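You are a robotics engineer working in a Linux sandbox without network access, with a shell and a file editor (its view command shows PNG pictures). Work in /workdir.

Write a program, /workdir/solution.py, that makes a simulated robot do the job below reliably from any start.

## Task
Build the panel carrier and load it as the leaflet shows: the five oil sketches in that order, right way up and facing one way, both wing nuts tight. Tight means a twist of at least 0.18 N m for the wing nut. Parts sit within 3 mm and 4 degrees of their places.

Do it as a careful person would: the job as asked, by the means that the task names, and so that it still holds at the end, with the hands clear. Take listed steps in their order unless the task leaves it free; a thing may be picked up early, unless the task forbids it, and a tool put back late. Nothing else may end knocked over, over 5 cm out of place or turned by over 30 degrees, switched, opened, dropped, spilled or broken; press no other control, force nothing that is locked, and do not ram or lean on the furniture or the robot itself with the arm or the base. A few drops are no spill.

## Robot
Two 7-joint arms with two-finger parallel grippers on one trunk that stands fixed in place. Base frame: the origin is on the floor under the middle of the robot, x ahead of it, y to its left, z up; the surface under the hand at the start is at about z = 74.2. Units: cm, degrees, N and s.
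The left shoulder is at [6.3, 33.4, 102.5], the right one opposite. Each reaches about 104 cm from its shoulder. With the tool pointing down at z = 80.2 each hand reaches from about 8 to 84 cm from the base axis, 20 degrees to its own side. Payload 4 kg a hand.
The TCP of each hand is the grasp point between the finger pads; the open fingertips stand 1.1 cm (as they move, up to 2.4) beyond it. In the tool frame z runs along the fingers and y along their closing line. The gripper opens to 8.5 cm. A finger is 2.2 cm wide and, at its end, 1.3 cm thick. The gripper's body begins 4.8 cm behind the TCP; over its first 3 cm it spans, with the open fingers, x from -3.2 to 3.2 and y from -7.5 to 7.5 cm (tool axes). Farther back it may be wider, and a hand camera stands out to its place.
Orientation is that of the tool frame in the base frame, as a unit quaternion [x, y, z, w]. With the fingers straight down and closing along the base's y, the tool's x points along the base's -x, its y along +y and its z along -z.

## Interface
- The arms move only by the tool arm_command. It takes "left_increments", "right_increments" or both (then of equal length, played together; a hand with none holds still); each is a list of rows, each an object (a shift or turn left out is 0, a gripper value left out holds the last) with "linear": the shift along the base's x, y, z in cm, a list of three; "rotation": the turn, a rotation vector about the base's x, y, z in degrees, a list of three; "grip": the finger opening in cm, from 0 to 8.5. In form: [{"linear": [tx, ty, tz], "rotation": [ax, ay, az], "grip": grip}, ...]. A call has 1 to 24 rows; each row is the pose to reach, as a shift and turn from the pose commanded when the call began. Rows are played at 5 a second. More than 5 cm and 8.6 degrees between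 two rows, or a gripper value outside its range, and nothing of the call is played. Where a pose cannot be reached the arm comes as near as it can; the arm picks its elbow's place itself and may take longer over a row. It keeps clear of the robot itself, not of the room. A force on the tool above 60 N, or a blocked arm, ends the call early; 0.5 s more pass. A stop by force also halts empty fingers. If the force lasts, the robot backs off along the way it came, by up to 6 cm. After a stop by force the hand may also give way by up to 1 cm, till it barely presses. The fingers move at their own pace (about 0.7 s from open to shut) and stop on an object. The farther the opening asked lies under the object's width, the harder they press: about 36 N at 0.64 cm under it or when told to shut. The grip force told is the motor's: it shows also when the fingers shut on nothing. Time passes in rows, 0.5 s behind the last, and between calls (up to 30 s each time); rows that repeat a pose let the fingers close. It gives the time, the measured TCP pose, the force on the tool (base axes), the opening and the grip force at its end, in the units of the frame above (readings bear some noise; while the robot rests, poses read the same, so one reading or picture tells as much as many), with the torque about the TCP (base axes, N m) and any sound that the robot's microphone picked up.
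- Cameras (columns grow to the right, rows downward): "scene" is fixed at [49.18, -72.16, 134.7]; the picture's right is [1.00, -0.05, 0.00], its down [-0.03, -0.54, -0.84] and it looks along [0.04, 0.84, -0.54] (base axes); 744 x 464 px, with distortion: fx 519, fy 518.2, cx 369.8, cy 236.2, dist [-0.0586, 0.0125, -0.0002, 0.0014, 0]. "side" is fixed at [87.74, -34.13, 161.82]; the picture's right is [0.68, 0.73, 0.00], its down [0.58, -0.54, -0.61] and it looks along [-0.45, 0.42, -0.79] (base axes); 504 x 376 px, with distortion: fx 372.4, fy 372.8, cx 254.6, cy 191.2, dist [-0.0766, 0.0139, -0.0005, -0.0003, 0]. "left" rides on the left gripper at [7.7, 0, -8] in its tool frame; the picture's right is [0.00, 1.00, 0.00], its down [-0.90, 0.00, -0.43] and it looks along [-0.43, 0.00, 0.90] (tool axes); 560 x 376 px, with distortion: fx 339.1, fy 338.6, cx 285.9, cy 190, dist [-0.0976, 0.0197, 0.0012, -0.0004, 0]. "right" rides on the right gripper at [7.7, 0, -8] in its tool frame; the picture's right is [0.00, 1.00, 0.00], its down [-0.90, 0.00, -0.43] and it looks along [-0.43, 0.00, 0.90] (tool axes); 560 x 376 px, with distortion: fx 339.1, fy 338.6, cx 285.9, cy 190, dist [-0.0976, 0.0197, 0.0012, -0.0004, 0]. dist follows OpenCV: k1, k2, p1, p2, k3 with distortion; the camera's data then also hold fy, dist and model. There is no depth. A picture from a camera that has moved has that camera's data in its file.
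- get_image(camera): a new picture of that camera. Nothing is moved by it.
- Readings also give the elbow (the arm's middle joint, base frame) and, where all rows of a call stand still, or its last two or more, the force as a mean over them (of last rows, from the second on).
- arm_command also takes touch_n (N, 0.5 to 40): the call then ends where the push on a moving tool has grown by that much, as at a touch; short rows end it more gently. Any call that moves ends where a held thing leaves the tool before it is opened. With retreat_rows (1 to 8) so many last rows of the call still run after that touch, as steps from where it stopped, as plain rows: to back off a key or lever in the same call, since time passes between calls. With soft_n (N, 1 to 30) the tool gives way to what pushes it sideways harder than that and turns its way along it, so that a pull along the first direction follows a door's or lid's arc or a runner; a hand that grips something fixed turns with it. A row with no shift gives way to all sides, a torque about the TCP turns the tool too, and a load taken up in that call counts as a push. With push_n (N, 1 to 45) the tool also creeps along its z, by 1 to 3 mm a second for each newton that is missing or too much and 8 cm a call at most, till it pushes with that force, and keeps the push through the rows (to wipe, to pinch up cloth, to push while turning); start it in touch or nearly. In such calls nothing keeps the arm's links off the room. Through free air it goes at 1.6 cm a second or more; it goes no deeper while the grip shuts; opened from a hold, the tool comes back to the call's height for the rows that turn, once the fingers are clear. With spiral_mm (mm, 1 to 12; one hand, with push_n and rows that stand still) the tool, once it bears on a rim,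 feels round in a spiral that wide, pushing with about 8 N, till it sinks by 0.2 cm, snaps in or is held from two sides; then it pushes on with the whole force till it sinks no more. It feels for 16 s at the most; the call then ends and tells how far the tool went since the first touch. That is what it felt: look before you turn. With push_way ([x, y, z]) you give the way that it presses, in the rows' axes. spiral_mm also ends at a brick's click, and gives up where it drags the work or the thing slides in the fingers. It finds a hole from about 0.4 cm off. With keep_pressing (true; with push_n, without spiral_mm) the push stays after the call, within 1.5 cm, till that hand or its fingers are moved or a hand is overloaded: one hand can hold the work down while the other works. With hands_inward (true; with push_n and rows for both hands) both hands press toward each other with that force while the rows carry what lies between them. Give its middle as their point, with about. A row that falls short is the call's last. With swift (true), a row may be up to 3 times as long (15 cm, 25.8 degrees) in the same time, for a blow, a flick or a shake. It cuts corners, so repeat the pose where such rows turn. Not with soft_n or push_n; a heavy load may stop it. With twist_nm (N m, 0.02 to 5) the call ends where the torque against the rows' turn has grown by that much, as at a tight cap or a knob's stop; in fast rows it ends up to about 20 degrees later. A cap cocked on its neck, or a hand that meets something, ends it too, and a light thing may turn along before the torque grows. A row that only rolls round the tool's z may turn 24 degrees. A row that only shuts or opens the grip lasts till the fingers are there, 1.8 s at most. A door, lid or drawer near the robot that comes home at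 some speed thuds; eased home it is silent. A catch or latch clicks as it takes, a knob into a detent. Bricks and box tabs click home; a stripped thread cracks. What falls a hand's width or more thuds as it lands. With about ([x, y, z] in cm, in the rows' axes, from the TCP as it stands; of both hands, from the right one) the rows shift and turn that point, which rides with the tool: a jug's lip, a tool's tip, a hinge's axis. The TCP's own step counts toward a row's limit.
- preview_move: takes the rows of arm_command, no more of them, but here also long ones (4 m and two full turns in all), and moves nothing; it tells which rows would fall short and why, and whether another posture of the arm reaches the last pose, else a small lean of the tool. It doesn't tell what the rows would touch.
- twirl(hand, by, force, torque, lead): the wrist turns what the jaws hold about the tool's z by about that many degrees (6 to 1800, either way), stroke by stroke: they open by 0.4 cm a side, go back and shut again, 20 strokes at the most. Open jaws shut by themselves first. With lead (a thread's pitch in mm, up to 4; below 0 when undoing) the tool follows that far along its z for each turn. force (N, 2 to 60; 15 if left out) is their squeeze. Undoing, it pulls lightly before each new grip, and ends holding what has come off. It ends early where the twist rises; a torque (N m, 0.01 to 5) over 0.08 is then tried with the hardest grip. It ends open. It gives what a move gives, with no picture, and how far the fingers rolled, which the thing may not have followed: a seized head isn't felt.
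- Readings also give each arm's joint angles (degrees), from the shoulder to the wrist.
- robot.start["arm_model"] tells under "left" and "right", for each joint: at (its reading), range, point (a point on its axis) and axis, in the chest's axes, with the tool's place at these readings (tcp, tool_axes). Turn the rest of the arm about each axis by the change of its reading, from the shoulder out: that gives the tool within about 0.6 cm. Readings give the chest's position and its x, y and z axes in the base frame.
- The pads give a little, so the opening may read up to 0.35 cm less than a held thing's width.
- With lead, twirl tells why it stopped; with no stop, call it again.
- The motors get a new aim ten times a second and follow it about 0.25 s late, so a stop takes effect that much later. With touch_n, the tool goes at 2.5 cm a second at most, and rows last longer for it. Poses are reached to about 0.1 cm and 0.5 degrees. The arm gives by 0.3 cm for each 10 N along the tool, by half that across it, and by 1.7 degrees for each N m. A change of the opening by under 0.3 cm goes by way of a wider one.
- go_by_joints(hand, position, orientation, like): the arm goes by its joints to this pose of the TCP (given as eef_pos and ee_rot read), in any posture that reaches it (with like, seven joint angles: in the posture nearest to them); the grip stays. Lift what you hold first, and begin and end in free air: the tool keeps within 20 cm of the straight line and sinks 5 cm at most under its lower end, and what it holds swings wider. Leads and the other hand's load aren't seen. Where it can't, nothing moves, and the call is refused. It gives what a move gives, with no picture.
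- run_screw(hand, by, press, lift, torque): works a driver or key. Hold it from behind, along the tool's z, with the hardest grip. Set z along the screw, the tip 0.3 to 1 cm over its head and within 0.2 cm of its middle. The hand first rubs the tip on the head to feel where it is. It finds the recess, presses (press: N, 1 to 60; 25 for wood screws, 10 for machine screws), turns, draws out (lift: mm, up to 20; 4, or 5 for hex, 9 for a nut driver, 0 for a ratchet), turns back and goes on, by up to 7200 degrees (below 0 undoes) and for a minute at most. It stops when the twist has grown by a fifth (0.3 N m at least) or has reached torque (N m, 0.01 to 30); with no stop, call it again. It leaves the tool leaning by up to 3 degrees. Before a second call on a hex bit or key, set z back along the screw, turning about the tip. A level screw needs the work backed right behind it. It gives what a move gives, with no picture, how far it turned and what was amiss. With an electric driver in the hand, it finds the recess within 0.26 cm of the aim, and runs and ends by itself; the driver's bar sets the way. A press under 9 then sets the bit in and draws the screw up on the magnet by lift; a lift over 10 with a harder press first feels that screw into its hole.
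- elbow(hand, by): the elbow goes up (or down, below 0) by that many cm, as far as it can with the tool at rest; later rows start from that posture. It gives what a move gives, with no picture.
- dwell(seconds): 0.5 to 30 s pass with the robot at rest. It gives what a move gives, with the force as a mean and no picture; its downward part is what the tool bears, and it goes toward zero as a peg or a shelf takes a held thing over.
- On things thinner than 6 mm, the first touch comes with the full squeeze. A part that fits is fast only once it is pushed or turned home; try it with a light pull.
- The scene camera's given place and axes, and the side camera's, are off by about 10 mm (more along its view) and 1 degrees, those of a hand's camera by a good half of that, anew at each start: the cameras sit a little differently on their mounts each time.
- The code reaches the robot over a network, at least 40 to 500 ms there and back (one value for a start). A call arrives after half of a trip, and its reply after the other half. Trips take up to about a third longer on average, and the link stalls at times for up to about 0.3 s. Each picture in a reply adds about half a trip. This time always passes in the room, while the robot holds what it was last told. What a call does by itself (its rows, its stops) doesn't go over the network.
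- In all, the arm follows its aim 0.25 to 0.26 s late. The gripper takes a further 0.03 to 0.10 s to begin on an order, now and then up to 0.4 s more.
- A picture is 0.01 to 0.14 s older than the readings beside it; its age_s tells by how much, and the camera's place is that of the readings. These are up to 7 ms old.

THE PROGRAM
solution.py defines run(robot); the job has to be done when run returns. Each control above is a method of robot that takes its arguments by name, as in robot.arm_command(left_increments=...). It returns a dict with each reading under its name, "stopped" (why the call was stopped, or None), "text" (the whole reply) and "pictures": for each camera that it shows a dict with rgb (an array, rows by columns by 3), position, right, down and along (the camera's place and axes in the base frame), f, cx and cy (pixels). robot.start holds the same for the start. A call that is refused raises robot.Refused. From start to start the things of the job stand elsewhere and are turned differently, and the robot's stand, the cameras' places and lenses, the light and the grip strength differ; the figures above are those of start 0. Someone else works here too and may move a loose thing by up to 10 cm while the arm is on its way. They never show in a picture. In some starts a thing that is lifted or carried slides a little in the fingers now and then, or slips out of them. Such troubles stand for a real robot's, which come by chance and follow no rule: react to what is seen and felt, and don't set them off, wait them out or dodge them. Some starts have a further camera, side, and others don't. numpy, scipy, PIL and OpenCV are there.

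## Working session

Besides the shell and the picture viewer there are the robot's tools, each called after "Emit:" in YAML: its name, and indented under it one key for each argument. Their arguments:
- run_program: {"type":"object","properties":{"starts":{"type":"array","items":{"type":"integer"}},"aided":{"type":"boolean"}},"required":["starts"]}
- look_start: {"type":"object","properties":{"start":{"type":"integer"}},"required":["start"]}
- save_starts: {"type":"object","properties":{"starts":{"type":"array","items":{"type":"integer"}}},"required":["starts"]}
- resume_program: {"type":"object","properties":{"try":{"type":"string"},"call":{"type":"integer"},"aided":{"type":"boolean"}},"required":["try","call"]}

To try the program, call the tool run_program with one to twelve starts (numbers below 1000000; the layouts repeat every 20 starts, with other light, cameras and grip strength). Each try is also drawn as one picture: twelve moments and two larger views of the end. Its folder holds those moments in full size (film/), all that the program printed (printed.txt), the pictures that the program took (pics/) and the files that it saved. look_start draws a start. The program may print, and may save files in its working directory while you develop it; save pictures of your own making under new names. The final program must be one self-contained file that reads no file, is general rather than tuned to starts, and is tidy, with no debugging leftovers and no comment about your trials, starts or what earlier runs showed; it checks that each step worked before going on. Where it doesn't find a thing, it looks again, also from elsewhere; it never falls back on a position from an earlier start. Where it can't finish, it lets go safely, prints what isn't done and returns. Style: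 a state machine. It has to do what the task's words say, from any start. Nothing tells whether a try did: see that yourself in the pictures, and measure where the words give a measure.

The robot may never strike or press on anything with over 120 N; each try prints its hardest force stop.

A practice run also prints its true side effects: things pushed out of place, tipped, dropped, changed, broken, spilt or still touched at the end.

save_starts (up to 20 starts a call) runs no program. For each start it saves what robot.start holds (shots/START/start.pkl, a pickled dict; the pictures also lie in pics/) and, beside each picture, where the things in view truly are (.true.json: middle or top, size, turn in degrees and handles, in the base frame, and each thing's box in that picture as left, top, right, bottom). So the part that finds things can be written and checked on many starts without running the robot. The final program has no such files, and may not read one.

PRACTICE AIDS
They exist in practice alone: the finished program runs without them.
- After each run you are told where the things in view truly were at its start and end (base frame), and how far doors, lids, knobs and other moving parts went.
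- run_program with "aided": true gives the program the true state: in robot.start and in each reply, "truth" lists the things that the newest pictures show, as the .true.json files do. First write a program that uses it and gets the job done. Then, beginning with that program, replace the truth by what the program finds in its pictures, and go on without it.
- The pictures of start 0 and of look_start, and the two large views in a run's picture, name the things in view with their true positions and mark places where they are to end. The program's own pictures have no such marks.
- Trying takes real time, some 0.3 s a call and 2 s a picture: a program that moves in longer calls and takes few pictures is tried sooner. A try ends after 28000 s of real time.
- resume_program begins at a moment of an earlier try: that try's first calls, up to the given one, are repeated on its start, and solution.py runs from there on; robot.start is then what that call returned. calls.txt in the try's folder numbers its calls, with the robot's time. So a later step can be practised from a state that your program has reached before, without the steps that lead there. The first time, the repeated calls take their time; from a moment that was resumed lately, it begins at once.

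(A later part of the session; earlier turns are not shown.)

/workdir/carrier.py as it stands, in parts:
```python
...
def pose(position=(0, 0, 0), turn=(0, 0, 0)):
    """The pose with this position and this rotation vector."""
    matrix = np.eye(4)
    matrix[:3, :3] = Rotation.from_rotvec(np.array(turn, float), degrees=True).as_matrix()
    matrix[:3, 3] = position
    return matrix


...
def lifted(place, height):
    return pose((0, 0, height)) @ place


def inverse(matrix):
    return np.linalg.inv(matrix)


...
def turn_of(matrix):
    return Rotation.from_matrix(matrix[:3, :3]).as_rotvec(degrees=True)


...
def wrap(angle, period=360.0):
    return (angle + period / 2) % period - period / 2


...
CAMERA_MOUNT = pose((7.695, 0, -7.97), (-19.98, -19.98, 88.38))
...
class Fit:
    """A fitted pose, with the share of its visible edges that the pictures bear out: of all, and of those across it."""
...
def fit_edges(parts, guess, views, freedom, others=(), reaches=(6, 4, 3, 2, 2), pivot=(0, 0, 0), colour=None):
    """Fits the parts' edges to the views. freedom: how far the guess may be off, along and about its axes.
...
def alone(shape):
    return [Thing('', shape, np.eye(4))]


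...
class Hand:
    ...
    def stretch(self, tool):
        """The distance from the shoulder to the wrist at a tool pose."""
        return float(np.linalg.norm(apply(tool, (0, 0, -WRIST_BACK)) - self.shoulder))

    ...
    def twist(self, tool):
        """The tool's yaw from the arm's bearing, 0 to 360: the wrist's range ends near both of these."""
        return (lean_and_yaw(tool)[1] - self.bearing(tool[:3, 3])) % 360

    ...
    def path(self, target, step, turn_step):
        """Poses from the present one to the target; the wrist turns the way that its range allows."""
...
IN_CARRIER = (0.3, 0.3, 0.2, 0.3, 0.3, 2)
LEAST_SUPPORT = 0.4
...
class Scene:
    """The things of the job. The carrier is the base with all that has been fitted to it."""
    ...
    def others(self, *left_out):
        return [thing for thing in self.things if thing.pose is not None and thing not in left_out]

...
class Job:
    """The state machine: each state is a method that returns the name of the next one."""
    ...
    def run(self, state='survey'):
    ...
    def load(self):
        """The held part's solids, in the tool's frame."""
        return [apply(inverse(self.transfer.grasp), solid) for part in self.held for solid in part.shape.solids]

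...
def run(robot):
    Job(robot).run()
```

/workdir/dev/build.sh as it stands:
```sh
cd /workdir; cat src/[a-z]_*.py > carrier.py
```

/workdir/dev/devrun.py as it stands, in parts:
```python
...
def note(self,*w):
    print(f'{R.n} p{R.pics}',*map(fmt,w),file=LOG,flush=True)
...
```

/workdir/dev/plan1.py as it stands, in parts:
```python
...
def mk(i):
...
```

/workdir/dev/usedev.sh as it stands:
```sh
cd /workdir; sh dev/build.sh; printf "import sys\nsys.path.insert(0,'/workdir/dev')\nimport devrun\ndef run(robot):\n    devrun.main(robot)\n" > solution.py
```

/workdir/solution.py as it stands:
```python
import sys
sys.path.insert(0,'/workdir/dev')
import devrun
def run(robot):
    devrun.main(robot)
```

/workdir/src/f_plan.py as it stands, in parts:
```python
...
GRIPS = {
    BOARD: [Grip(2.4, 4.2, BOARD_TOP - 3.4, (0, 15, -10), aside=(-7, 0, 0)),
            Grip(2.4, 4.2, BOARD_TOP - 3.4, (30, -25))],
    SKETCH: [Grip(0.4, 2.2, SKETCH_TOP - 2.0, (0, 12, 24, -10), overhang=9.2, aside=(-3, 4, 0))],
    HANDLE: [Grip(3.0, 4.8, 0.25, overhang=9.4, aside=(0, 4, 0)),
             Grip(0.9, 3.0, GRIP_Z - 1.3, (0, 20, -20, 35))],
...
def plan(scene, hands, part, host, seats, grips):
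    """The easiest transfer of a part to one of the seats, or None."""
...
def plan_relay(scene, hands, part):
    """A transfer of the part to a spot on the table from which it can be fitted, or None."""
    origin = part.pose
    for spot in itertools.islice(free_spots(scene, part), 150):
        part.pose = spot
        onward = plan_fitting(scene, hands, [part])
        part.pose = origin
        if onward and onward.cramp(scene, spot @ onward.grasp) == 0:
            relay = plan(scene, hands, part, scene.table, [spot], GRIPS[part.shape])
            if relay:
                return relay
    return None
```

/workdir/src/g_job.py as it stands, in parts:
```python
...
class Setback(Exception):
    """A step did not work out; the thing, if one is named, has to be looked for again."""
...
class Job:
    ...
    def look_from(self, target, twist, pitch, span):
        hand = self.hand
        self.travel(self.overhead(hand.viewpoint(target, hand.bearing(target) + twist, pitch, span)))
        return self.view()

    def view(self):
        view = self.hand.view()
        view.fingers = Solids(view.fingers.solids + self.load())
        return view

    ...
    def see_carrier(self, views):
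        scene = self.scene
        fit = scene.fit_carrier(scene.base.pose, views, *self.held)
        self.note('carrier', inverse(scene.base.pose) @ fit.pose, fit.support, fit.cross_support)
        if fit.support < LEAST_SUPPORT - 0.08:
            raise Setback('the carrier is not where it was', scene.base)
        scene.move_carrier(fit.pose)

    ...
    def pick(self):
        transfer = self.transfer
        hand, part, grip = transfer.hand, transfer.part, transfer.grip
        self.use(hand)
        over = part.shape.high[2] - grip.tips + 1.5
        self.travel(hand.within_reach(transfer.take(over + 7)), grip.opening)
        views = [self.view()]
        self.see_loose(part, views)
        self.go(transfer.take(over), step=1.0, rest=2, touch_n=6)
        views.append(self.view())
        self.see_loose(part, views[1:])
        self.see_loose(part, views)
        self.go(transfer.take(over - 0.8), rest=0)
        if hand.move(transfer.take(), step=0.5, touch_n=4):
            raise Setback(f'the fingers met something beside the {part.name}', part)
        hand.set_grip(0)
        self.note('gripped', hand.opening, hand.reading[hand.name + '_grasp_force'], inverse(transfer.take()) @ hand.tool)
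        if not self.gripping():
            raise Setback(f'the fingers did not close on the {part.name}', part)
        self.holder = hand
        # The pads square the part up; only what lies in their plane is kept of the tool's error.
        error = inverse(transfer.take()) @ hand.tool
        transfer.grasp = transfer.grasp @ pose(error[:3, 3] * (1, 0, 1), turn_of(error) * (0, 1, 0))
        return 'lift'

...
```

Emit:
run_program:
  starts: [2,5,6,7,8,9,10,11,12,13,14,15]
  aided: true

```text
start 2: the program ran to its end; ended at 0 s after 0 calls; force stops 0; side effects: none; picture: runs/021_start2/film.png
truly, at the start (base frame, cm): carrier base middle [39.4, -10.4, 81.3], turned -3.0 degrees; grooved end board middle [30.7, 4.6, 79.6], turned 117.0 degrees; grooved end board middle [31.0, 15.9, 79.6], turned -86.0 degrees; purple oil sketch middle [37.7, -32.6, 79.8], turned -74.0 degrees; blue oil sketch middle [48.5, -29.4, 79.8], turned -74.0 degrees; green oil sketch middle [32.4, -34.1, 79.8], turned -74.0 degrees; yellow oil sketch middle [53.9, -27.8, 79.8], turned -74.0 degrees; red oil sketch middle [43.1, -31.0, 79.8], turned -74.0 degrees; carrying handle middle [48.4, 27.2, 76.7], turned 52.0 degrees; wing nut middle [54.4, 12.1, 75.3], turned -4.0 degrees; wing nut middle [58.6, 2.1, 75.3], turned -65.0 degrees; slotted drying stand middle [43.1, -31.0, 75.4], turned -74.0 degrees; leaflet middle [73.6, 6.0, 87.5], turned -88.0 degrees
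truly, at the end (base frame, cm): carrier base middle [39.4, -10.4, 81.3], turned -3.0 degrees; grooved end board middle [30.7, 4.6, 79.6], turned 117.0 degrees; grooved end board middle [31.0, 15.9, 79.6], turned -86.0 degrees; purple oil sketch middle [37.7, -32.6, 79.8], turned -74.0 degrees; blue oil sketch middle [48.5, -29.4, 79.8], turned -74.0 degrees; green oil sketch middle [32.4, -34.1, 79.8], turned -74.0 degrees; yellow oil sketch middle [53.9, -27.8, 79.8], turned -74.0 degrees; red oil sketch middle [43.1, -31.0, 79.8], turned -74.0 degrees; carrying handle middle [48.4, 27.2, 76.7], turned 52.0 degrees; wing nut middle [54.4, 12.1, 75.3], turned -4.0 degrees; wing nut middle [58.6, 2.1, 75.3], turned -65.0 degrees; slotted drying stand middle [43.1, -31.0, 75.4], turned -74.0 degrees; leaflet middle [73.6, 6.0, 87.5], turned -88.0 degrees

start 5: the program ran to its end; ended at 0 s after 0 calls; force stops 0; side effects: none; picture: runs/021_start5/film.png
truly, at the start (base frame, cm): carrier base middle [37.1, 2.2, 81.3], turned -61.0 degrees; grooved end board middle [31.2, 25.3, 79.6], turned 89.0 degrees; grooved end board middle [46.2, 23.9, 79.6], turned -97.0 degrees; purple oil sketch middle [47.6, -22.6, 79.8], turned -91.0 degrees; blue oil sketch middle [58.8, -22.8, 79.8], turned -91.0 degrees; green oil sketch middle [42.0, -22.5, 79.8], turned -91.0 degrees; yellow oil sketch middle [64.4, -23.0, 79.8], turned -91.0 degrees; red oil sketch middle [53.2, -22.7, 79.8], turned -91.0 degrees; carrying handle middle [61.1, 22.7, 76.7], turned -89.0 degrees; wing nut middle [56.1, 4.5, 75.3], turned 153.0 degrees; wing nut middle [56.2, -0.4, 75.3], turned 154.0 degrees; leaflet middle [75.6, 14.0, 87.5], turned -90.0 degrees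; slotted drying stand middle [53.2, -22.7, 75.4], turned -91.0 degrees
truly, at the end (base frame, cm): carrier base middle [37.1, 2.2, 81.3], turned -61.0 degrees; grooved end board middle [31.2, 25.3, 79.6], turned 89.0 degrees; grooved end board middle [46.2, 23.9, 79.6], turned -97.0 degrees; purple oil sketch middle [47.6, -22.6, 79.8], turned -91.0 degrees; blue oil sketch middle [58.8, -22.8, 79.8], turned -91.0 degrees; green oil sketch middle [42.0, -22.5, 79.8], turned -91.0 degrees; yellow oil sketch middle [64.4, -23.0, 79.8], turned -91.0 degrees; red oil sketch middle [53.2, -22.7, 79.8], turned -91.0 degrees; carrying handle middle [61.1, 22.7, 76.7], turned -89.0 degrees; wing nut middle [56.1, 4.5, 75.3], turned 153.0 degrees; wing nut middle [56.2, -0.4, 75.3], turned 154.0 degrees; leaflet middle [75.6, 14.0, 87.5], turned -90.0 degrees; slotted drying stand middle [53.2, -22.7, 75.4], turned -91.0 degrees

start 6: the program ran to its end; ended at 0 s after 0 calls; force stops 0; side effects: none; picture: runs/021_start6/film.png
truly, at the start (base frame, cm): carrier base middle [32.6, -14.5, 81.3], turned -96.0 degrees; grooved end board middle [33.8, 11.5, 79.6], turned 92.0 degrees; grooved end board middle [38.2, 22.1, 79.6], turned -84.0 degrees; purple oil sketch middle [34.9, -39.5, 79.8], turned -70.0 degrees; blue oil sketch middle [45.5, -35.8, 79.8], turned -70.0 degrees; green oil sketch middle [29.7, -41.4, 79.8], turned -70.0 degrees; yellow oil sketch middle [50.7, -33.9, 79.8], turned -70.0 degrees; red oil sketch middle [40.2, -37.6, 79.8], turned -70.0 degrees; carrying handle middle [60.3, 4.1, 76.7], turned -96.0 degrees; wing nut middle [48.3, -10.2, 75.3], turned 124.0 degrees; wing nut middle [53.3, -20.0, 75.3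], turned -76.0 degrees; slotted drying stand middle [40.2, -37.6, 75.4], turned -70.0 degrees; leaflet middle [76.0, -7.2, 87.5], turned -92.0 degrees
truly, at the end (base frame, cm): carrier base middle [32.6, -14.5, 81.3], turned -96.0 degrees; grooved end board middle [33.8, 11.5, 79.6], turned 92.0 degrees; grooved end board middle [38.2, 22.1, 79.6], turned -84.0 degrees; purple oil sketch middle [34.9, -39.5, 79.8], turned -70.0 degrees; blue oil sketch middle [45.5, -35.8, 79.8], turned -70.0 degrees; green oil sketch middle [29.7, -41.4, 79.8], turned -70.0 degrees; yellow oil sketch middle [50.7, -33.9, 79.8], turned -70.0 degrees; red oil sketch middle [40.2, -37.6, 79.8], turned -70.0 degrees; carrying handle middle [60.3, 4.1, 76.7], turned -96.0 degrees; wing nut middle [48.3, -10.2, 75.3], turned 124.0 degrees; wing nut middle [53.3, -20.0, 75.3], turned -76.0 degrees; slotted drying stand middle [40.2, -37.6, 75.4], turned -70.0 degrees; leaflet middle [76.0, -7.2, 87.5], turned -92.0 degrees

start 7: the program ran to its end; ended at 0 s after 0 calls; force stops 0; side effects: none; picture: runs/021_start7/film.png
truly, at the start (base frame, cm): carrier base middle [43.2, -3.6, 81.3], turned 48.0 degrees; grooved end board middle [43.7, 17.6, 79.6], turned 52.0 degrees; grooved end board middle [35.7, 32.2, 79.6], turned -76.0 degrees; purple oil sketch middle [38.8, -31.9, 79.8], turned -77.0 degrees; blue oil sketch middle [49.7, -29.3, 79.8], turned -77.0 degrees; green oil sketch middle [33.3, -33.2, 79.8], turned -77.0 degrees; yellow oil sketch middle [55.1, -28.0, 79.8], turned -77.0 degrees; red oil sketch middle [44.2, -30.6, 79.8], turned -77.0 degrees; carrying handle middle [55.1, 27.8, 76.7], turned -88.0 degrees; wing nut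 middle [61.2, 11.7, 75.3], turned 67.0 degrees; wing nut middle [63.6, 4.1, 75.3], turned -116.0 degrees; slotted drying stand middle [44.2, -30.6, 75.4], turned -77.0 degrees; leaflet middle [81.0, -2.7, 87.5], turned -80.0 degrees
truly, at the end (base frame, cm): carrier base middle [43.2, -3.6, 81.3], turned 48.0 degrees; grooved end board middle [43.7, 17.6, 79.6], turned 52.0 degrees; grooved end board middle [35.7, 32.2, 79.6], turned -76.0 degrees; purple oil sketch middle [38.8, -31.9, 79.8], turned -77.0 degrees; blue oil sketch middle [49.7, -29.3, 79.8], turned -77.0 degrees; green oil sketch middle [33.3, -33.2, 79.8], turned -77.0 degrees; yellow oil sketch middle [55.1, -28.0, 79.8], turned -77.0 degrees; red oil sketch middle [44.2, -30.6, 79.8], turned -77.0 degrees; carrying handle middle [55.1, 27.8, 76.7], turned -88.0 degrees; wing nut middle [61.2, 11.7, 75.3], turned 67.0 degrees; wing nut middle [63.6, 4.1, 75.3], turned -116.0 degrees; slotted drying stand middle [44.2, -30.6, 75.4], turned -77.0 degrees; leaflet middle [81.0, -2.7, 87.5], turned -80.0 degrees

start 8: the program ran to its end; ended at 0 s after 0 calls; force stops 0; side effects: none; picture: runs/021_start8/film.png
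truly, at the start (base frame, cm): carrier base middle [48.1, -9.5, 81.3], turned -87.0 degrees; grooved end board middle [44.4, 10.6, 79.6], turned 88.0 degrees; grooved end board middle [44.8, 26.5, 79.6], turned -71.0 degrees; purple oil sketch middle [46.9, -31.7, 79.8], turned -78.0 degrees; blue oil sketch middle [57.8, -29.3, 79.8], turned -78.0 degrees; green oil sketch middle [41.4, -32.9, 79.8], turned -78.0 degrees; yellow oil sketch middle [63.3, -28.2, 79.8], turned -78.0 degrees; red oil sketch middle [52.4, -30.5, 79.8], turned -78.0 degrees; carrying handle middle [58.6, 8.4, 76.7], turned 89.0 degrees; wing nut middle [63.7, -0.1, 75.3], turned -137.0 degrees; wing nut middle [61.2, -11.0, 75.3], turned 117.0 degrees; slotted drying stand middle [52.4, -30.5, 75.4], turned -78.0 degrees
truly, at the end (base frame, cm): carrier base middle [48.1, -9.5, 81.3], turned -87.0 degrees; grooved end board middle [44.4, 10.6, 79.6], turned 88.0 degrees; grooved end board middle [44.8, 26.5, 79.6], turned -71.0 degrees; purple oil sketch middle [46.9, -31.7, 79.8], turned -78.0 degrees; blue oil sketch middle [57.8, -29.3, 79.8], turned -78.0 degrees; green oil sketch middle [41.4, -32.9, 79.8], turned -78.0 degrees; yellow oil sketch middle [63.3, -28.2, 79.8], turned -78.0 degrees; red oil sketch middle [52.4, -30.5, 79.8], turned -78.0 degrees; carrying handle middle [58.6, 8.4, 76.7], turned 89.0 degrees; wing nut middle [63.7, -0.1, 75.3], turned -137.0 degrees; wing nut middle [61.2, -11.0, 75.3], turned 117.0 degrees; slotted drying stand middle [52.4, -30.5, 75.4], turned -78.0 degrees

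start 9: the program ran to its end; ended at 0 s after 0 calls; force stops 0; side effects: none; picture: runs/021_start9/film.png
truly, at the start (base frame, cm): carrier base middle [44.8, -2.8, 81.3], turned -85.0 degrees; grooved end board middle [52.7, 23.2, 79.6], turned 83.0 degrees; grooved end board middle [41.1, 32.4, 79.6], turned -101.0 degrees; purple oil sketch middle [46.9, -29.3, 79.8], turned -91.0 degrees; blue oil sketch middle [58.1, -29.5, 79.8], turned -91.0 degrees; green oil sketch middle [41.3, -29.2, 79.8], turned -91.0 degrees; yellow oil sketch middle [63.7, -29.6, 79.8], turned -91.0 degrees; red oil sketch middle [52.5, -29.4, 79.8], turned -91.0 degrees; carrying handle middle [67.0, 17.3, 76.7], turned 92.0 degrees; wing nut middle [57.8, 5.0, 75.3], turned -108.0 degrees; wing nut middle [60.3, -2.1, 75.3], turned 50.0 degrees; slotted drying stand middle [52.5, -29.4, 75.4], turned -91.0 degrees
truly, at the end (base frame, cm): carrier base middle [44.8, -2.8, 81.3], turned -85.0 degrees; grooved end board middle [52.7, 23.2, 79.6], turned 83.0 degrees; grooved end board middle [41.1, 32.4, 79.6], turned -101.0 degrees; purple oil sketch middle [46.9, -29.3, 79.8], turned -91.0 degrees; blue oil sketch middle [58.1, -29.5, 79.8], turned -91.0 degrees; green oil sketch middle [41.3, -29.2, 79.8], turned -91.0 degrees; yellow oil sketch middle [63.7, -29.6, 79.8], turned -91.0 degrees; red oil sketch middle [52.5, -29.4, 79.8], turned -91.0 degrees; carrying handle middle [67.0, 17.3, 76.7], turned 92.0 degrees; wing nut middle [57.8, 5.0, 75.3], turned -108.0 degrees; wing nut middle [60.3, -2.1, 75.3], turned 50.0 degrees; slotted drying stand middle [52.5, -29.4, 75.4], turned -91.0 degrees

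start 10: the program ran to its end; ended at 0 s after 0 calls; force stops 0; side effects: none; picture: runs/021_start10/film.png
truly, at the start (base frame, cm): carrier base middle [48.2, -17.0, 81.3], turned -42.0 degrees; grooved end board middle [44.2, 0.4, 79.6], turned 116.0 degrees; grooved end board middle [46.5, 14.5, 79.6], turned -82.0 degrees; purple oil sketch middle [46.6, -41.1, 79.8], turned -93.0 degrees; blue oil sketch middle [57.8, -41.6, 79.8], turned -93.0 degrees; green oil sketch middle [41.0, -40.8, 79.8], turned -93.0 degrees; yellow oil sketch middle [63.4, -41.8, 79.8], turned -93.0 degrees; red oil sketch middle [52.2, -41.3, 79.8], turned -93.0 degrees; carrying handle middle [62.2, 23.4, 76.7], turned -75.0 degrees; wing nut middle [59.7, 0.4, 75.3], turned -39.0 degrees; wing nut middle [63.6, -22.2, 75.3], turned 131.0 degrees; slotted drying stand middle [52.2, -41.3, 75.4], turned -93.0 degrees; leaflet middle [81.0, -1.9, 87.5], turned -83.0 degrees
truly, at the end (base frame, cm): carrier base middle [48.2, -17.0, 81.3], turned -42.0 degrees; grooved end board middle [44.2, 0.4, 79.6], turned 116.0 degrees; grooved end board middle [46.5, 14.5, 79.6], turned -82.0 degrees; purple oil sketch middle [46.6, -41.1, 79.8], turned -93.0 degrees; blue oil sketch middle [57.8, -41.6, 79.8], turned -93.0 degrees; green oil sketch middle [41.0, -40.8, 79.8], turned -93.0 degrees; yellow oil sketch middle [63.4, -41.8, 79.8], turned -93.0 degrees; red oil sketch middle [52.2, -41.3, 79.8], turned -93.0 degrees; carrying handle middle [62.2, 23.4, 76.7], turned -75.0 degrees; wing nut middle [59.7, 0.4, 75.3], turned -39.0 degrees; wing nut middle [63.6, -22.2, 75.3], turned 131.0 degrees; slotted drying stand middle [52.2, -41.3,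 75.4], turned -93.0 degrees; leaflet middle [81.0, -1.9, 87.5], turned -83.0 degrees

start 11: the program ran to its end; ended at 0 s after 0 calls; force stops 0; side effects: none; picture: runs/021_start11/film.png
truly, at the start (base frame, cm): carrier base middle [51.4, -9.1, 81.3], turned -66.0 degrees; grooved end board middle [54.8, 16.9, 79.6], turned 80.0 degrees; grooved end board middle [47.1, 23.3, 79.6], turned -92.0 degrees; purple oil sketch middle [50.6, -30.6, 79.8], turned -90.0 degrees; blue oil sketch middle [61.8, -30.5, 79.8], turned -90.0 degrees; green oil sketch middle [45.0, -30.6, 79.8], turned -90.0 degrees; yellow oil sketch middle [67.4, -30.5, 79.8], turned -90.0 degrees; red oil sketch middle [56.2, -30.6, 79.8], turned -90.0 degrees; carrying handle middle [50.0, 30.6, 76.7], turned 11.0 degrees; wing nut middle [71.2, 3.3, 75.3], turned -7.0 degrees; wing nut middle [65.4, -5.5, 75.3], turned -63.0 degrees; slotted drying stand middle [56.2, -30.6, 75.4], turned -90.0 degrees
truly, at the end (base frame, cm): carrier base middle [51.4, -9.1, 81.3], turned -66.0 degrees; grooved end board middle [54.8, 16.9, 79.6], turned 80.0 degrees; grooved end board middle [47.1, 23.3, 79.6], turned -92.0 degrees; purple oil sketch middle [50.6, -30.6, 79.8], turned -90.0 degrees; blue oil sketch middle [61.8, -30.5, 79.8], turned -90.0 degrees; green oil sketch middle [45.0, -30.6, 79.8], turned -90.0 degrees; yellow oil sketch middle [67.4, -30.5, 79.8], turned -90.0 degrees; red oil sketch middle [56.2, -30.6, 79.8], turned -90.0 degrees; carrying handle middle [50.0, 30.6, 76.7], turned 11.0 degrees; wing nut middle [71.2, 3.3, 75.3], turned -7.0 degrees; wing nut middle [65.4, -5.5, 75.3], turned -63.0 degrees; slotted drying stand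 middle [56.2, -30.6, 75.4], turned -90.0 degrees

start 12: the program ran to its end; ended at 0 s after 0 calls; force stops 0; side effects: none; picture: runs/021_start12/film.png
truly, at the start (base frame, cm): carrier base middle [32.1, -5.1, 81.3], turned -178.0 degrees; grooved end board middle [29.9, 10.7, 79.6], turned 66.0 degrees; grooved end board middle [27.1, 25.9, 79.6], turned -62.0 degrees; purple oil sketch middle [39.2, -36.5, 79.8], turned -74.0 degrees; blue oil sketch middle [50.0, -33.5, 79.8], turned -74.0 degrees; green oil sketch middle [33.8, -38.0, 79.8], turned -74.0 degrees; yellow oil sketch middle [55.4, -32.0, 79.8], turned -74.0 degrees; red oil sketch middle [44.6, -35.0, 79.8], turned -74.0 degrees; carrying handle middle [42.7, 15.4, 76.7], turned -92.0 degrees; wing nut middle [49.7, 4.7, 75.3], turned 134.0 degrees; wing nut middle [34.3, -18.5, 75.3], turned 82.0 degrees; leaflet middle [67.9, 13.9, 87.5], turned -99.0 degrees; slotted drying stand middle [44.6, -35.0, 75.4], turned -74.0 degrees
truly, at the end (base frame, cm): carrier base middle [32.1, -5.1, 81.3], turned -178.0 degrees; grooved end board middle [29.9, 10.7, 79.6], turned 66.0 degrees; grooved end board middle [27.1, 25.9, 79.6], turned -62.0 degrees; purple oil sketch middle [39.2, -36.5, 79.8], turned -74.0 degrees; blue oil sketch middle [50.0, -33.5, 79.8], turned -74.0 degrees; green oil sketch middle [33.8, -38.0, 79.8], turned -74.0 degrees; yellow oil sketch middle [55.4, -32.0, 79.8], turned -74.0 degrees; red oil sketch middle [44.6, -35.0, 79.8], turned -74.0 degrees; carrying handle middle [42.7, 15.4, 76.7], turned -92.0 degrees; wing nut middle [49.7, 4.7, 75.3], turned 134.0 degrees; wing nut middle [34.3, -18.5, 75.3], turned 82.0 degrees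; leaflet middle [67.9, 13.9, 87.5], turned -99.0 degrees; slotted drying stand middle [44.6, -35.0, 75.4], turned -74.0 degrees

start 13: the program ran to its end; ended at 0 s after 0 calls; force stops 0; side effects: none; picture: runs/021_start13/film.png
truly, at the start (base frame, cm): carrier base middle [36.2, 5.3, 81.3], turned -167.0 degrees; grooved end board middle [39.7, 18.9, 79.6], turned 92.0 degrees; grooved end board middle [33.9, 42.9, 79.6], turned -67.0 degrees; purple oil sketch middle [38.6, -17.2, 79.8], turned -110.0 degrees; blue oil sketch middle [49.1, -21.1, 79.8], turned -110.0 degrees; green oil sketch middle [33.4, -15.3, 79.8], turned -110.0 degrees; yellow oil sketch middle [54.4, -23.1, 79.8], turned -110.0 degrees; red oil sketch middle [43.9, -19.2, 79.8], turned -110.0 degrees; carrying handle middle [47.4, 37.9, 76.7], turned 98.0 degrees; wing nut middle [51.8, 0.9, 75.3], turned 26.0 degrees; wing nut middle [58.2, 0.6, 75.3], turned 143.0 degrees; slotted drying stand middle [43.9, -19.2, 75.4], turned -110.0 degrees; leaflet middle [74.7, 8.0, 87.5], turned -85.0 degrees
truly, at the end (base frame, cm): carrier base middle [36.2, 5.3, 81.3], turned -167.0 degrees; grooved end board middle [39.7, 18.9, 79.6], turned 92.0 degrees; grooved end board middle [33.9, 42.9, 79.6], turned -67.0 degrees; purple oil sketch middle [38.6, -17.2, 79.8], turned -110.0 degrees; blue oil sketch middle [49.1, -21.1, 79.8], turned -110.0 degrees; green oil sketch middle [33.4, -15.3, 79.8], turned -110.0 degrees; yellow oil sketch middle [54.4, -23.1, 79.8], turned -110.0 degrees; red oil sketch middle [43.9, -19.2, 79.8], turned -110.0 degrees; carrying handle middle [47.4, 37.9, 76.7], turned 98.0 degrees; wing nut middle [51.8, 0.9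, 75.3], turned 26.0 degrees; wing nut middle [58.2, 0.6, 75.3], turned 143.0 degrees; slotted drying stand middle [43.9, -19.2, 75.4], turned -110.0 degrees; leaflet middle [74.7, 8.0, 87.5], turned -85.0 degrees

start 14: the program ran to its end; ended at 0 s after 0 calls; force stops 0; side effects: none; picture: runs/021_start14/film.png
truly, at the start (base frame, cm): carrier base middle [32.5, -2.0, 81.3], turned 91.0 degrees; grooved end board middle [25.6, 14.0, 79.6], turned 93.0 degrees; grooved end board middle [41.9, 14.3, 79.6], turned -112.0 degrees; purple oil sketch middle [30.2, -30.6, 79.8], turned -81.0 degrees; blue oil sketch middle [41.3, -28.8, 79.8], turned -81.0 degrees; green oil sketch middle [24.7, -31.5, 79.8], turned -81.0 degrees; yellow oil sketch middle [46.8, -27.9, 79.8], turned -81.0 degrees; red oil sketch middle [35.7, -29.7, 79.8], turned -81.0 degrees; carrying handle middle [51.4, 18.0, 76.7], turned 94.0 degrees; wing nut middle [44.7, 3.2, 75.3], turned -65.0 degrees; wing nut middle [51.7, -2.4, 75.3], turned -169.0 degrees; slotted drying stand middle [35.7, -29.7, 75.4], turned -81.0 degrees; leaflet middle [69.8, -7.2, 87.5], turned -103.0 degrees
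truly, at the end (base frame, cm): carrier base middle [32.5, -2.0, 81.3], turned 91.0 degrees; grooved end board middle [25.6, 14.0, 79.6], turned 93.0 degrees; grooved end board middle [41.9, 14.3, 79.6], turned -112.0 degrees; purple oil sketch middle [30.2, -30.6, 79.8], turned -81.0 degrees; blue oil sketch middle [41.3, -28.8, 79.8], turned -81.0 degrees; green oil sketch middle [24.7, -31.5, 79.8], turned -81.0 degrees; yellow oil sketch middle [46.8, -27.9, 79.8], turned -81.0 degrees; red oil sketch middle [35.7, -29.7, 79.8], turned -81.0 degrees; carrying handle middle [51.4, 18.0, 76.7], turned 94.0 degrees; wing nut middle [44.7, 3.2, 75.3], turned -65.0 degrees; wing nut middle [51.7, -2.4, 75.3], turned -169.0 degrees; slotted drying stand middle [35.7, -29.7, 75.4], turned -81.0 degrees; leaflet middle [69.8, -7.2, 87.5], turned -103.0 degrees

start 15: the program ran to its end; ended at 0 s after 0 calls; force stops 0; side effects: none; picture: runs/021_start15/film.png
truly, at the start (base frame, cm): carrier base middle [46.5, -4.1, 81.3], turned 88.0 degrees; grooved end board middle [43.1, 11.2, 79.6], turned 82.0 degrees; grooved end board middle [54.5, 19.7, 79.6], turned -68.0 degrees; purple oil sketch middle [54.5, -34.8, 79.8], turned -106.0 degrees; blue oil sketch middle [65.3, -38.0, 79.8], turned -106.0 degrees; green oil sketch middle [49.1, -33.3, 79.8], turned -106.0 degrees; yellow oil sketch middle [70.6, -39.5, 79.8], turned -106.0 degrees; red oil sketch middle [59.9, -36.4, 79.8], turned -106.0 degrees; carrying handle middle [68.2, 11.7, 76.7], turned 90.0 degrees; wing nut middle [67.6, -21.2, 75.3], turned -147.0 degrees; wing nut middle [58.1, -22.7, 75.3], turned -118.0 degrees; slotted drying stand middle [59.9, -36.4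, 75.4], turned -106.0 degrees
truly, at the end (base frame, cm): carrier base middle [46.5, -4.1, 81.3], turned 88.0 degrees; grooved end board middle [43.1, 11.2, 79.6], turned 82.0 degrees; grooved end board middle [54.5, 19.7, 79.6], turned -68.0 degrees; purple oil sketch middle [54.5, -34.8, 79.8], turned -106.0 degrees; blue oil sketch middle [65.3, -38.0, 79.8], turned -106.0 degrees; green oil sketch middle [49.1, -33.3, 79.8], turned -106.0 degrees; yellow oil sketch middle [70.6, -39.5, 79.8], turned -106.0 degrees; red oil sketch middle [59.9, -36.4, 79.8], turned -106.0 degrees; carrying handle middle [68.2, 11.7, 76.7], turned 90.0 degrees; wing nut middle [67.6, -21.2, 75.3], turned -147.0 degrees; wing nut middle [58.1, -22.7, 75.3], turned -118.0 degrees; slotted drying stand middle [59.9, -36.4, 75.4], turned -106.0 degrees
```

```bash
cd /workdir; cat runs/021_start2/log.txt | tail -20; cat runs/021_start2/printed.txt | tail
```

```text
    ~~~~~~~~~^^^^^^^
  File "/workdir/carrier.py", line 1161, in park
    self.travel(pointing_down(position, hand.bearing(position) + np.clip(hand.wrist, 90, 270)))
    ~~~~~~~~~~~^^^^^^^^^^^^^^^^^^^^^^^^^^^^^^^^^^^^^^^^^^^^^^^^^^^^^^^^^^^^^^^^^^^^^^^^^^^^^^^^
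  File "/workdir/carrier.py", line 1197, in travel
    self.rise()
    ~~~~~~~~~^^
  File "/workdir/carrier.py", line 1191, in rise
    top = self.overhead(self.hand.tool)
  File "/workdir/carrier.py", line 1169, in overhead
    scene, corners = self.scene, np.vstack(hand_solids(self.hand.opening) + self.load())
                                                                            ~~~~~~~~~^^
  File "/workdir/carrier.py", line 1165, in load
    return [apply(inverse(self.transfer.grasp), solid) for part in self.held for solid in part.shape.solids]
                                                                   ^^^^^^^^^
  File "/workdir/carrier.py", line 1148, in held
    return [self.transfer.part] * (self.hand is self.holder)
            ^^^^^^^^^^^^^^^^^^
AttributeError: 'NoneType' object has no attribute 'part'
0 p0 == end t=0 real=0
```

```bash
cd /workdir; python - <<'E'
def sub(f,a,b):
    s=open(f).read(); assert s.count(a)==1,(f,a,s.count(a)); open(f,'w').write(s.replace(a,b))
sub('src/g_job.py',"return [self.transfer.part] * (self.hand is self.holder)","return [self.transfer.part] if self.hand is self.holder else []")
E
cat > dev/mock.py <<'E'
"""Kinematic stand-in that only exercises the code paths."""
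import sys, pickle, random, collections
sys.path[:0]=['/workdir','/workdir/dev']
import carrier as C, numpy as np
from carrier import *
from plan1 import mk
class Mock:
    class Refused(Exception): pass
    def __init__(s,i):
        s.start=pickle.load(open(f'/workdir/shots/{i}/start.pkl','rb')); s.r=dict(s.start); s.n=0
    def tool(s,n):
        m=pose(s.r[n+'_eef_pos']); m[:3,:3]=Rotation.from_quat(s.r[n+'_ee_rot']).as_matrix(); return m
    def arm_command(s,**k):
        job=s.job; s.n+=1; s.r=dict(s.r); s.r['stopped']=None
        for h in job.hands:
            n=h.name; rows=k.get(n+'_increments')
            if not rows: continue
            assert 1<=len(rows)<=24
            T0=s.tool(n); prev=T0; J=list(s.r[n+'_joint angles']); s.r[n+'_wrist_torque']=[0,0,0]
            for row in rows:
                T=pose(turn=row['rotation'])@T0; T[:3,3]=T0[:3,3]+row['linear']
                d=inverse(prev)@T; w=turn_of(d)
                assert np.linalg.norm(d[:3,3])<=5 and (np.linalg.norm(w)<=8.6 or (np.linalg.norm(w[:2])<0.1 and abs(w[2])<=24)),(STATE,d[:3,3],w)
                J[6]+=wrap(h.twist(T)-h.twist(prev))*h.roll_sign; prev=T
                if h.stretch(T)>73.6: print('  far',STATE,h.stretch(T))
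                if 'grip' in row:
                    assert 0<=row['grip']<=8.5
                    s.r[n+'_width']=row['grip'] or job.transfer.grip.width
            t=job.transfer
            if 'touch_n' in k and job.holder is h and STATE in('seat','set_down','start_nut','lift'):
                z=(inverse(t.host.pose@t.seat)@T@inverse(t.grasp))[2,3]; floor=t.entry-0.1 if STATE=='start_nut' else 0
                if z<floor or k['touch_n']==2.5: T=lifted(T,floor-z); s.r['stopped']='touch'
            if STATE=='stroke' and job.strokes>4: s.r[n+'_wrist_torque']=[0,0,0.3]
            if job.holder is h and random.random()<P/4: s.r[n+'_width']=0.0
            s.r[n+'_eef_pos']=T[:3,3].tolist(); s.r[n+'_ee_rot']=Rotation.from_matrix(T[:3,:3]).as_quat().tolist(); s.r[n+'_joint angles']=J
        return s.r
    def get_image(s,camera):
        p=dict(s.start['pictures'][camera]); c=s.tool(camera)@CAMERA_MOUNT
        p.update(position=c[:3,3],right=c[:3,0],down=c[:3,1],along=c[:3,2]); return {'pictures':{camera:p}}
def fake_fit(parts,guess,*a,**k):
    return Fit(guess,*((0.1,0.0) if random.random()<P else (0.9,0.9)))
C.fit_edges=fake_fit; C.calibrate=lambda *a:(74.2,0.01)
C.Scene.search_carrier=lambda *a:True
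C.Scene.search_loose=lambda s,things,*a:[t for t in things if random.random()<P]
C.Job.note=lambda *a:None
seen=collections.Counter()
for name in [n for n,f in vars(C.Job).items() if n in 'survey read_leaflet search choose pick lift carry inspect insert seat release check set_down start_nut straddle stroke recover give_up finish'.split()]:
    def w(f,name=name):
        def g(self):
            global STATE; STATE=name; seen[name]+=1; return f(self)
        return g
    setattr(C.Job,name,w(getattr(C.Job,name)))
if __name__=='__main__':
  P=float(sys.argv[1])
  for i in map(int,sys.argv[2:]):
    random.seed(i); r=Mock(i); r.job=job=C.Job(r); job.scene=mk(i)[0]; job.run(); print(i,r.n,dict(seen)); seen.clear()
E
sh dev/build.sh; cd dev; python -m pyflakes ../carrier.py; time python mock.py 0 3 2>&1 | tail; time python mock.py 0.06 5 11 2>&1 | cut -c1-400 | grep -E -v '^[a-z_]+: the' | tail -20
```

```text
lift: a move was stopped: touch
lift: a move was stopped: touch
lift: a move was stopped: touch
The carrier is built and loaded, and both nuts are tight.
3 299 {'survey': 1, 'choose': 12, 'pick': 11, 'lift': 11, 'carry': 10, 'insert': 8, 'seat': 8, 'release': 9, 'check': 8, 'recover': 3, 'inspect': 3, 'start_nut': 2, 'straddle': 4, 'stroke': 12, 'set_down': 1, 'finish': 1}
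Still running in the background as job /tmp/bash_jobs.1000/3e340effcb19 (pid 4652).
python3.13: No module named pyflakes

real	0m29.327s
user	0m29.410s
sys	0m0.118s
```

```bash
kill -- -$(cat /tmp/bash_jobs.1000/3e340effcb19/pid); cd /workdir/dev; sed -i "s/STATE in('seat','set_down','start_nut','lift')/STATE in('seat','set_down','start_nut')/" mock.py; timeout 100 python -u mock.py 0.06 5 2>&1 | cut -c1-300 | head -50
```

```text
carry: the board left the fingers
pick: the purple is not where it was
pick: the blue is not where it was
lift: the blue did not sit well in the fingers
pick: the yellow is not where it was
check: the red is not in its seat
```

```bash
cd /workdir; python - <<'E'
def sub(f,a,b):
    s=open(f).read(); assert s.count(a)==1,(f,a,s.count(a)); open(f,'w').write(s.replace(a,b))
sub('src/f_plan.py',"""    origin = part.pose
""","""    origin = part.pose
    if not plan(scene, hands, part, scene.table, [origin], GRIPS[part.shape]):
        return None
""")
sub('src/g_job.py','''        views = [self.view()]
        self.see_carrier(views)
        fit = fit_edges(alone(part.shape), part.pose, views, IN_CARRIER, scene.others(part), colour=part.colour)
        self.note('check', part.name, inverse(part.pose) @ fit.pose, fit.support, fit.cross_support)
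        if fit.support < LEAST_SUPPORT:
            scene.carrier.remove(part)
            raise Setback(f'the {part.name} is not in its seat', part)
        self.setbacks = 0
        return 'choose'
''','''        for twist in (None, 130, 230):
            views = [self.look_from(part.pose[:3, 3], twist, -15, 36) if twist else self.view()]
            fit = fit_edges(alone(part.shape), part.pose, views, IN_CARRIER, scene.others(part), colour=part.colour)
            self.note('check', part.name, inverse(part.pose) @ fit.pose, fit.support, fit.cross_support)
            if fit.support > LEAST_SUPPORT:
                self.setbacks = 0
                self.see_carrier(views)
                return 'choose'
        scene.carrier.remove(part)
        raise Setback(f'the {part.name} is not in its seat', part)
''')
E
sh dev/build.sh; cd dev; timeout 200 python -u mock.py 0.06 5 11 2>&1 | cut -c1-300 | head -50
```

```text
carry: the board left the fingers
pick: the purple is not where it was
pick: the blue is not where it was
lift: the blue did not sit well in the fingers
pick: the yellow is not where it was
check: the carrier is not where it was
lift: the handle did not sit well in the fingers
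lift: the handle left the fingers
lift: the nut did not sit well in the fingers
carry: the nut left the fingers
The carrier is built and loaded, and both nuts are tight.
5 403 {'survey': 2, 'choose': 20, 'pick': 19, 'lift': 16, 'carry': 12, 'recover': 10, 'search': 10, 'insert': 8, 'seat': 8, 'release': 8, 'check': 8, 'start_nut': 2, 'straddle': 4, 'stroke': 12, 'finish': 1}
lift: the board did not sit well in the fingers
pick: the board is not where it was
pick: the board is not where it was
pick: the board is not where it was
pick: the board is not where it was
pick: the green is not where it was
carry: the carrier is not where it was
carry: the carrier is not where it was
carry: the red left the fingers
carry: the carrier is not where it was
carry: the carrier is not where it was
insert: the handle left the fingers
pick: the nut is not where it was
The carrier is built and loaded, and both nuts are tight.
11 415 {'survey': 1, 'choose': 21, 'pick': 20, 'lift': 14, 'recover': 13, 'search': 13, 'carry': 16, 'insert': 9, 'seat': 8, 'release': 9, 'check': 8, 'start_nut': 2, 'straddle': 4, 'stroke': 12, 'set_down': 1, 'finish': 1}
```

```bash
cd /workdir; rm -rf runs/021_*; sh dev/usedev.sh
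```

```text
(no output)
```

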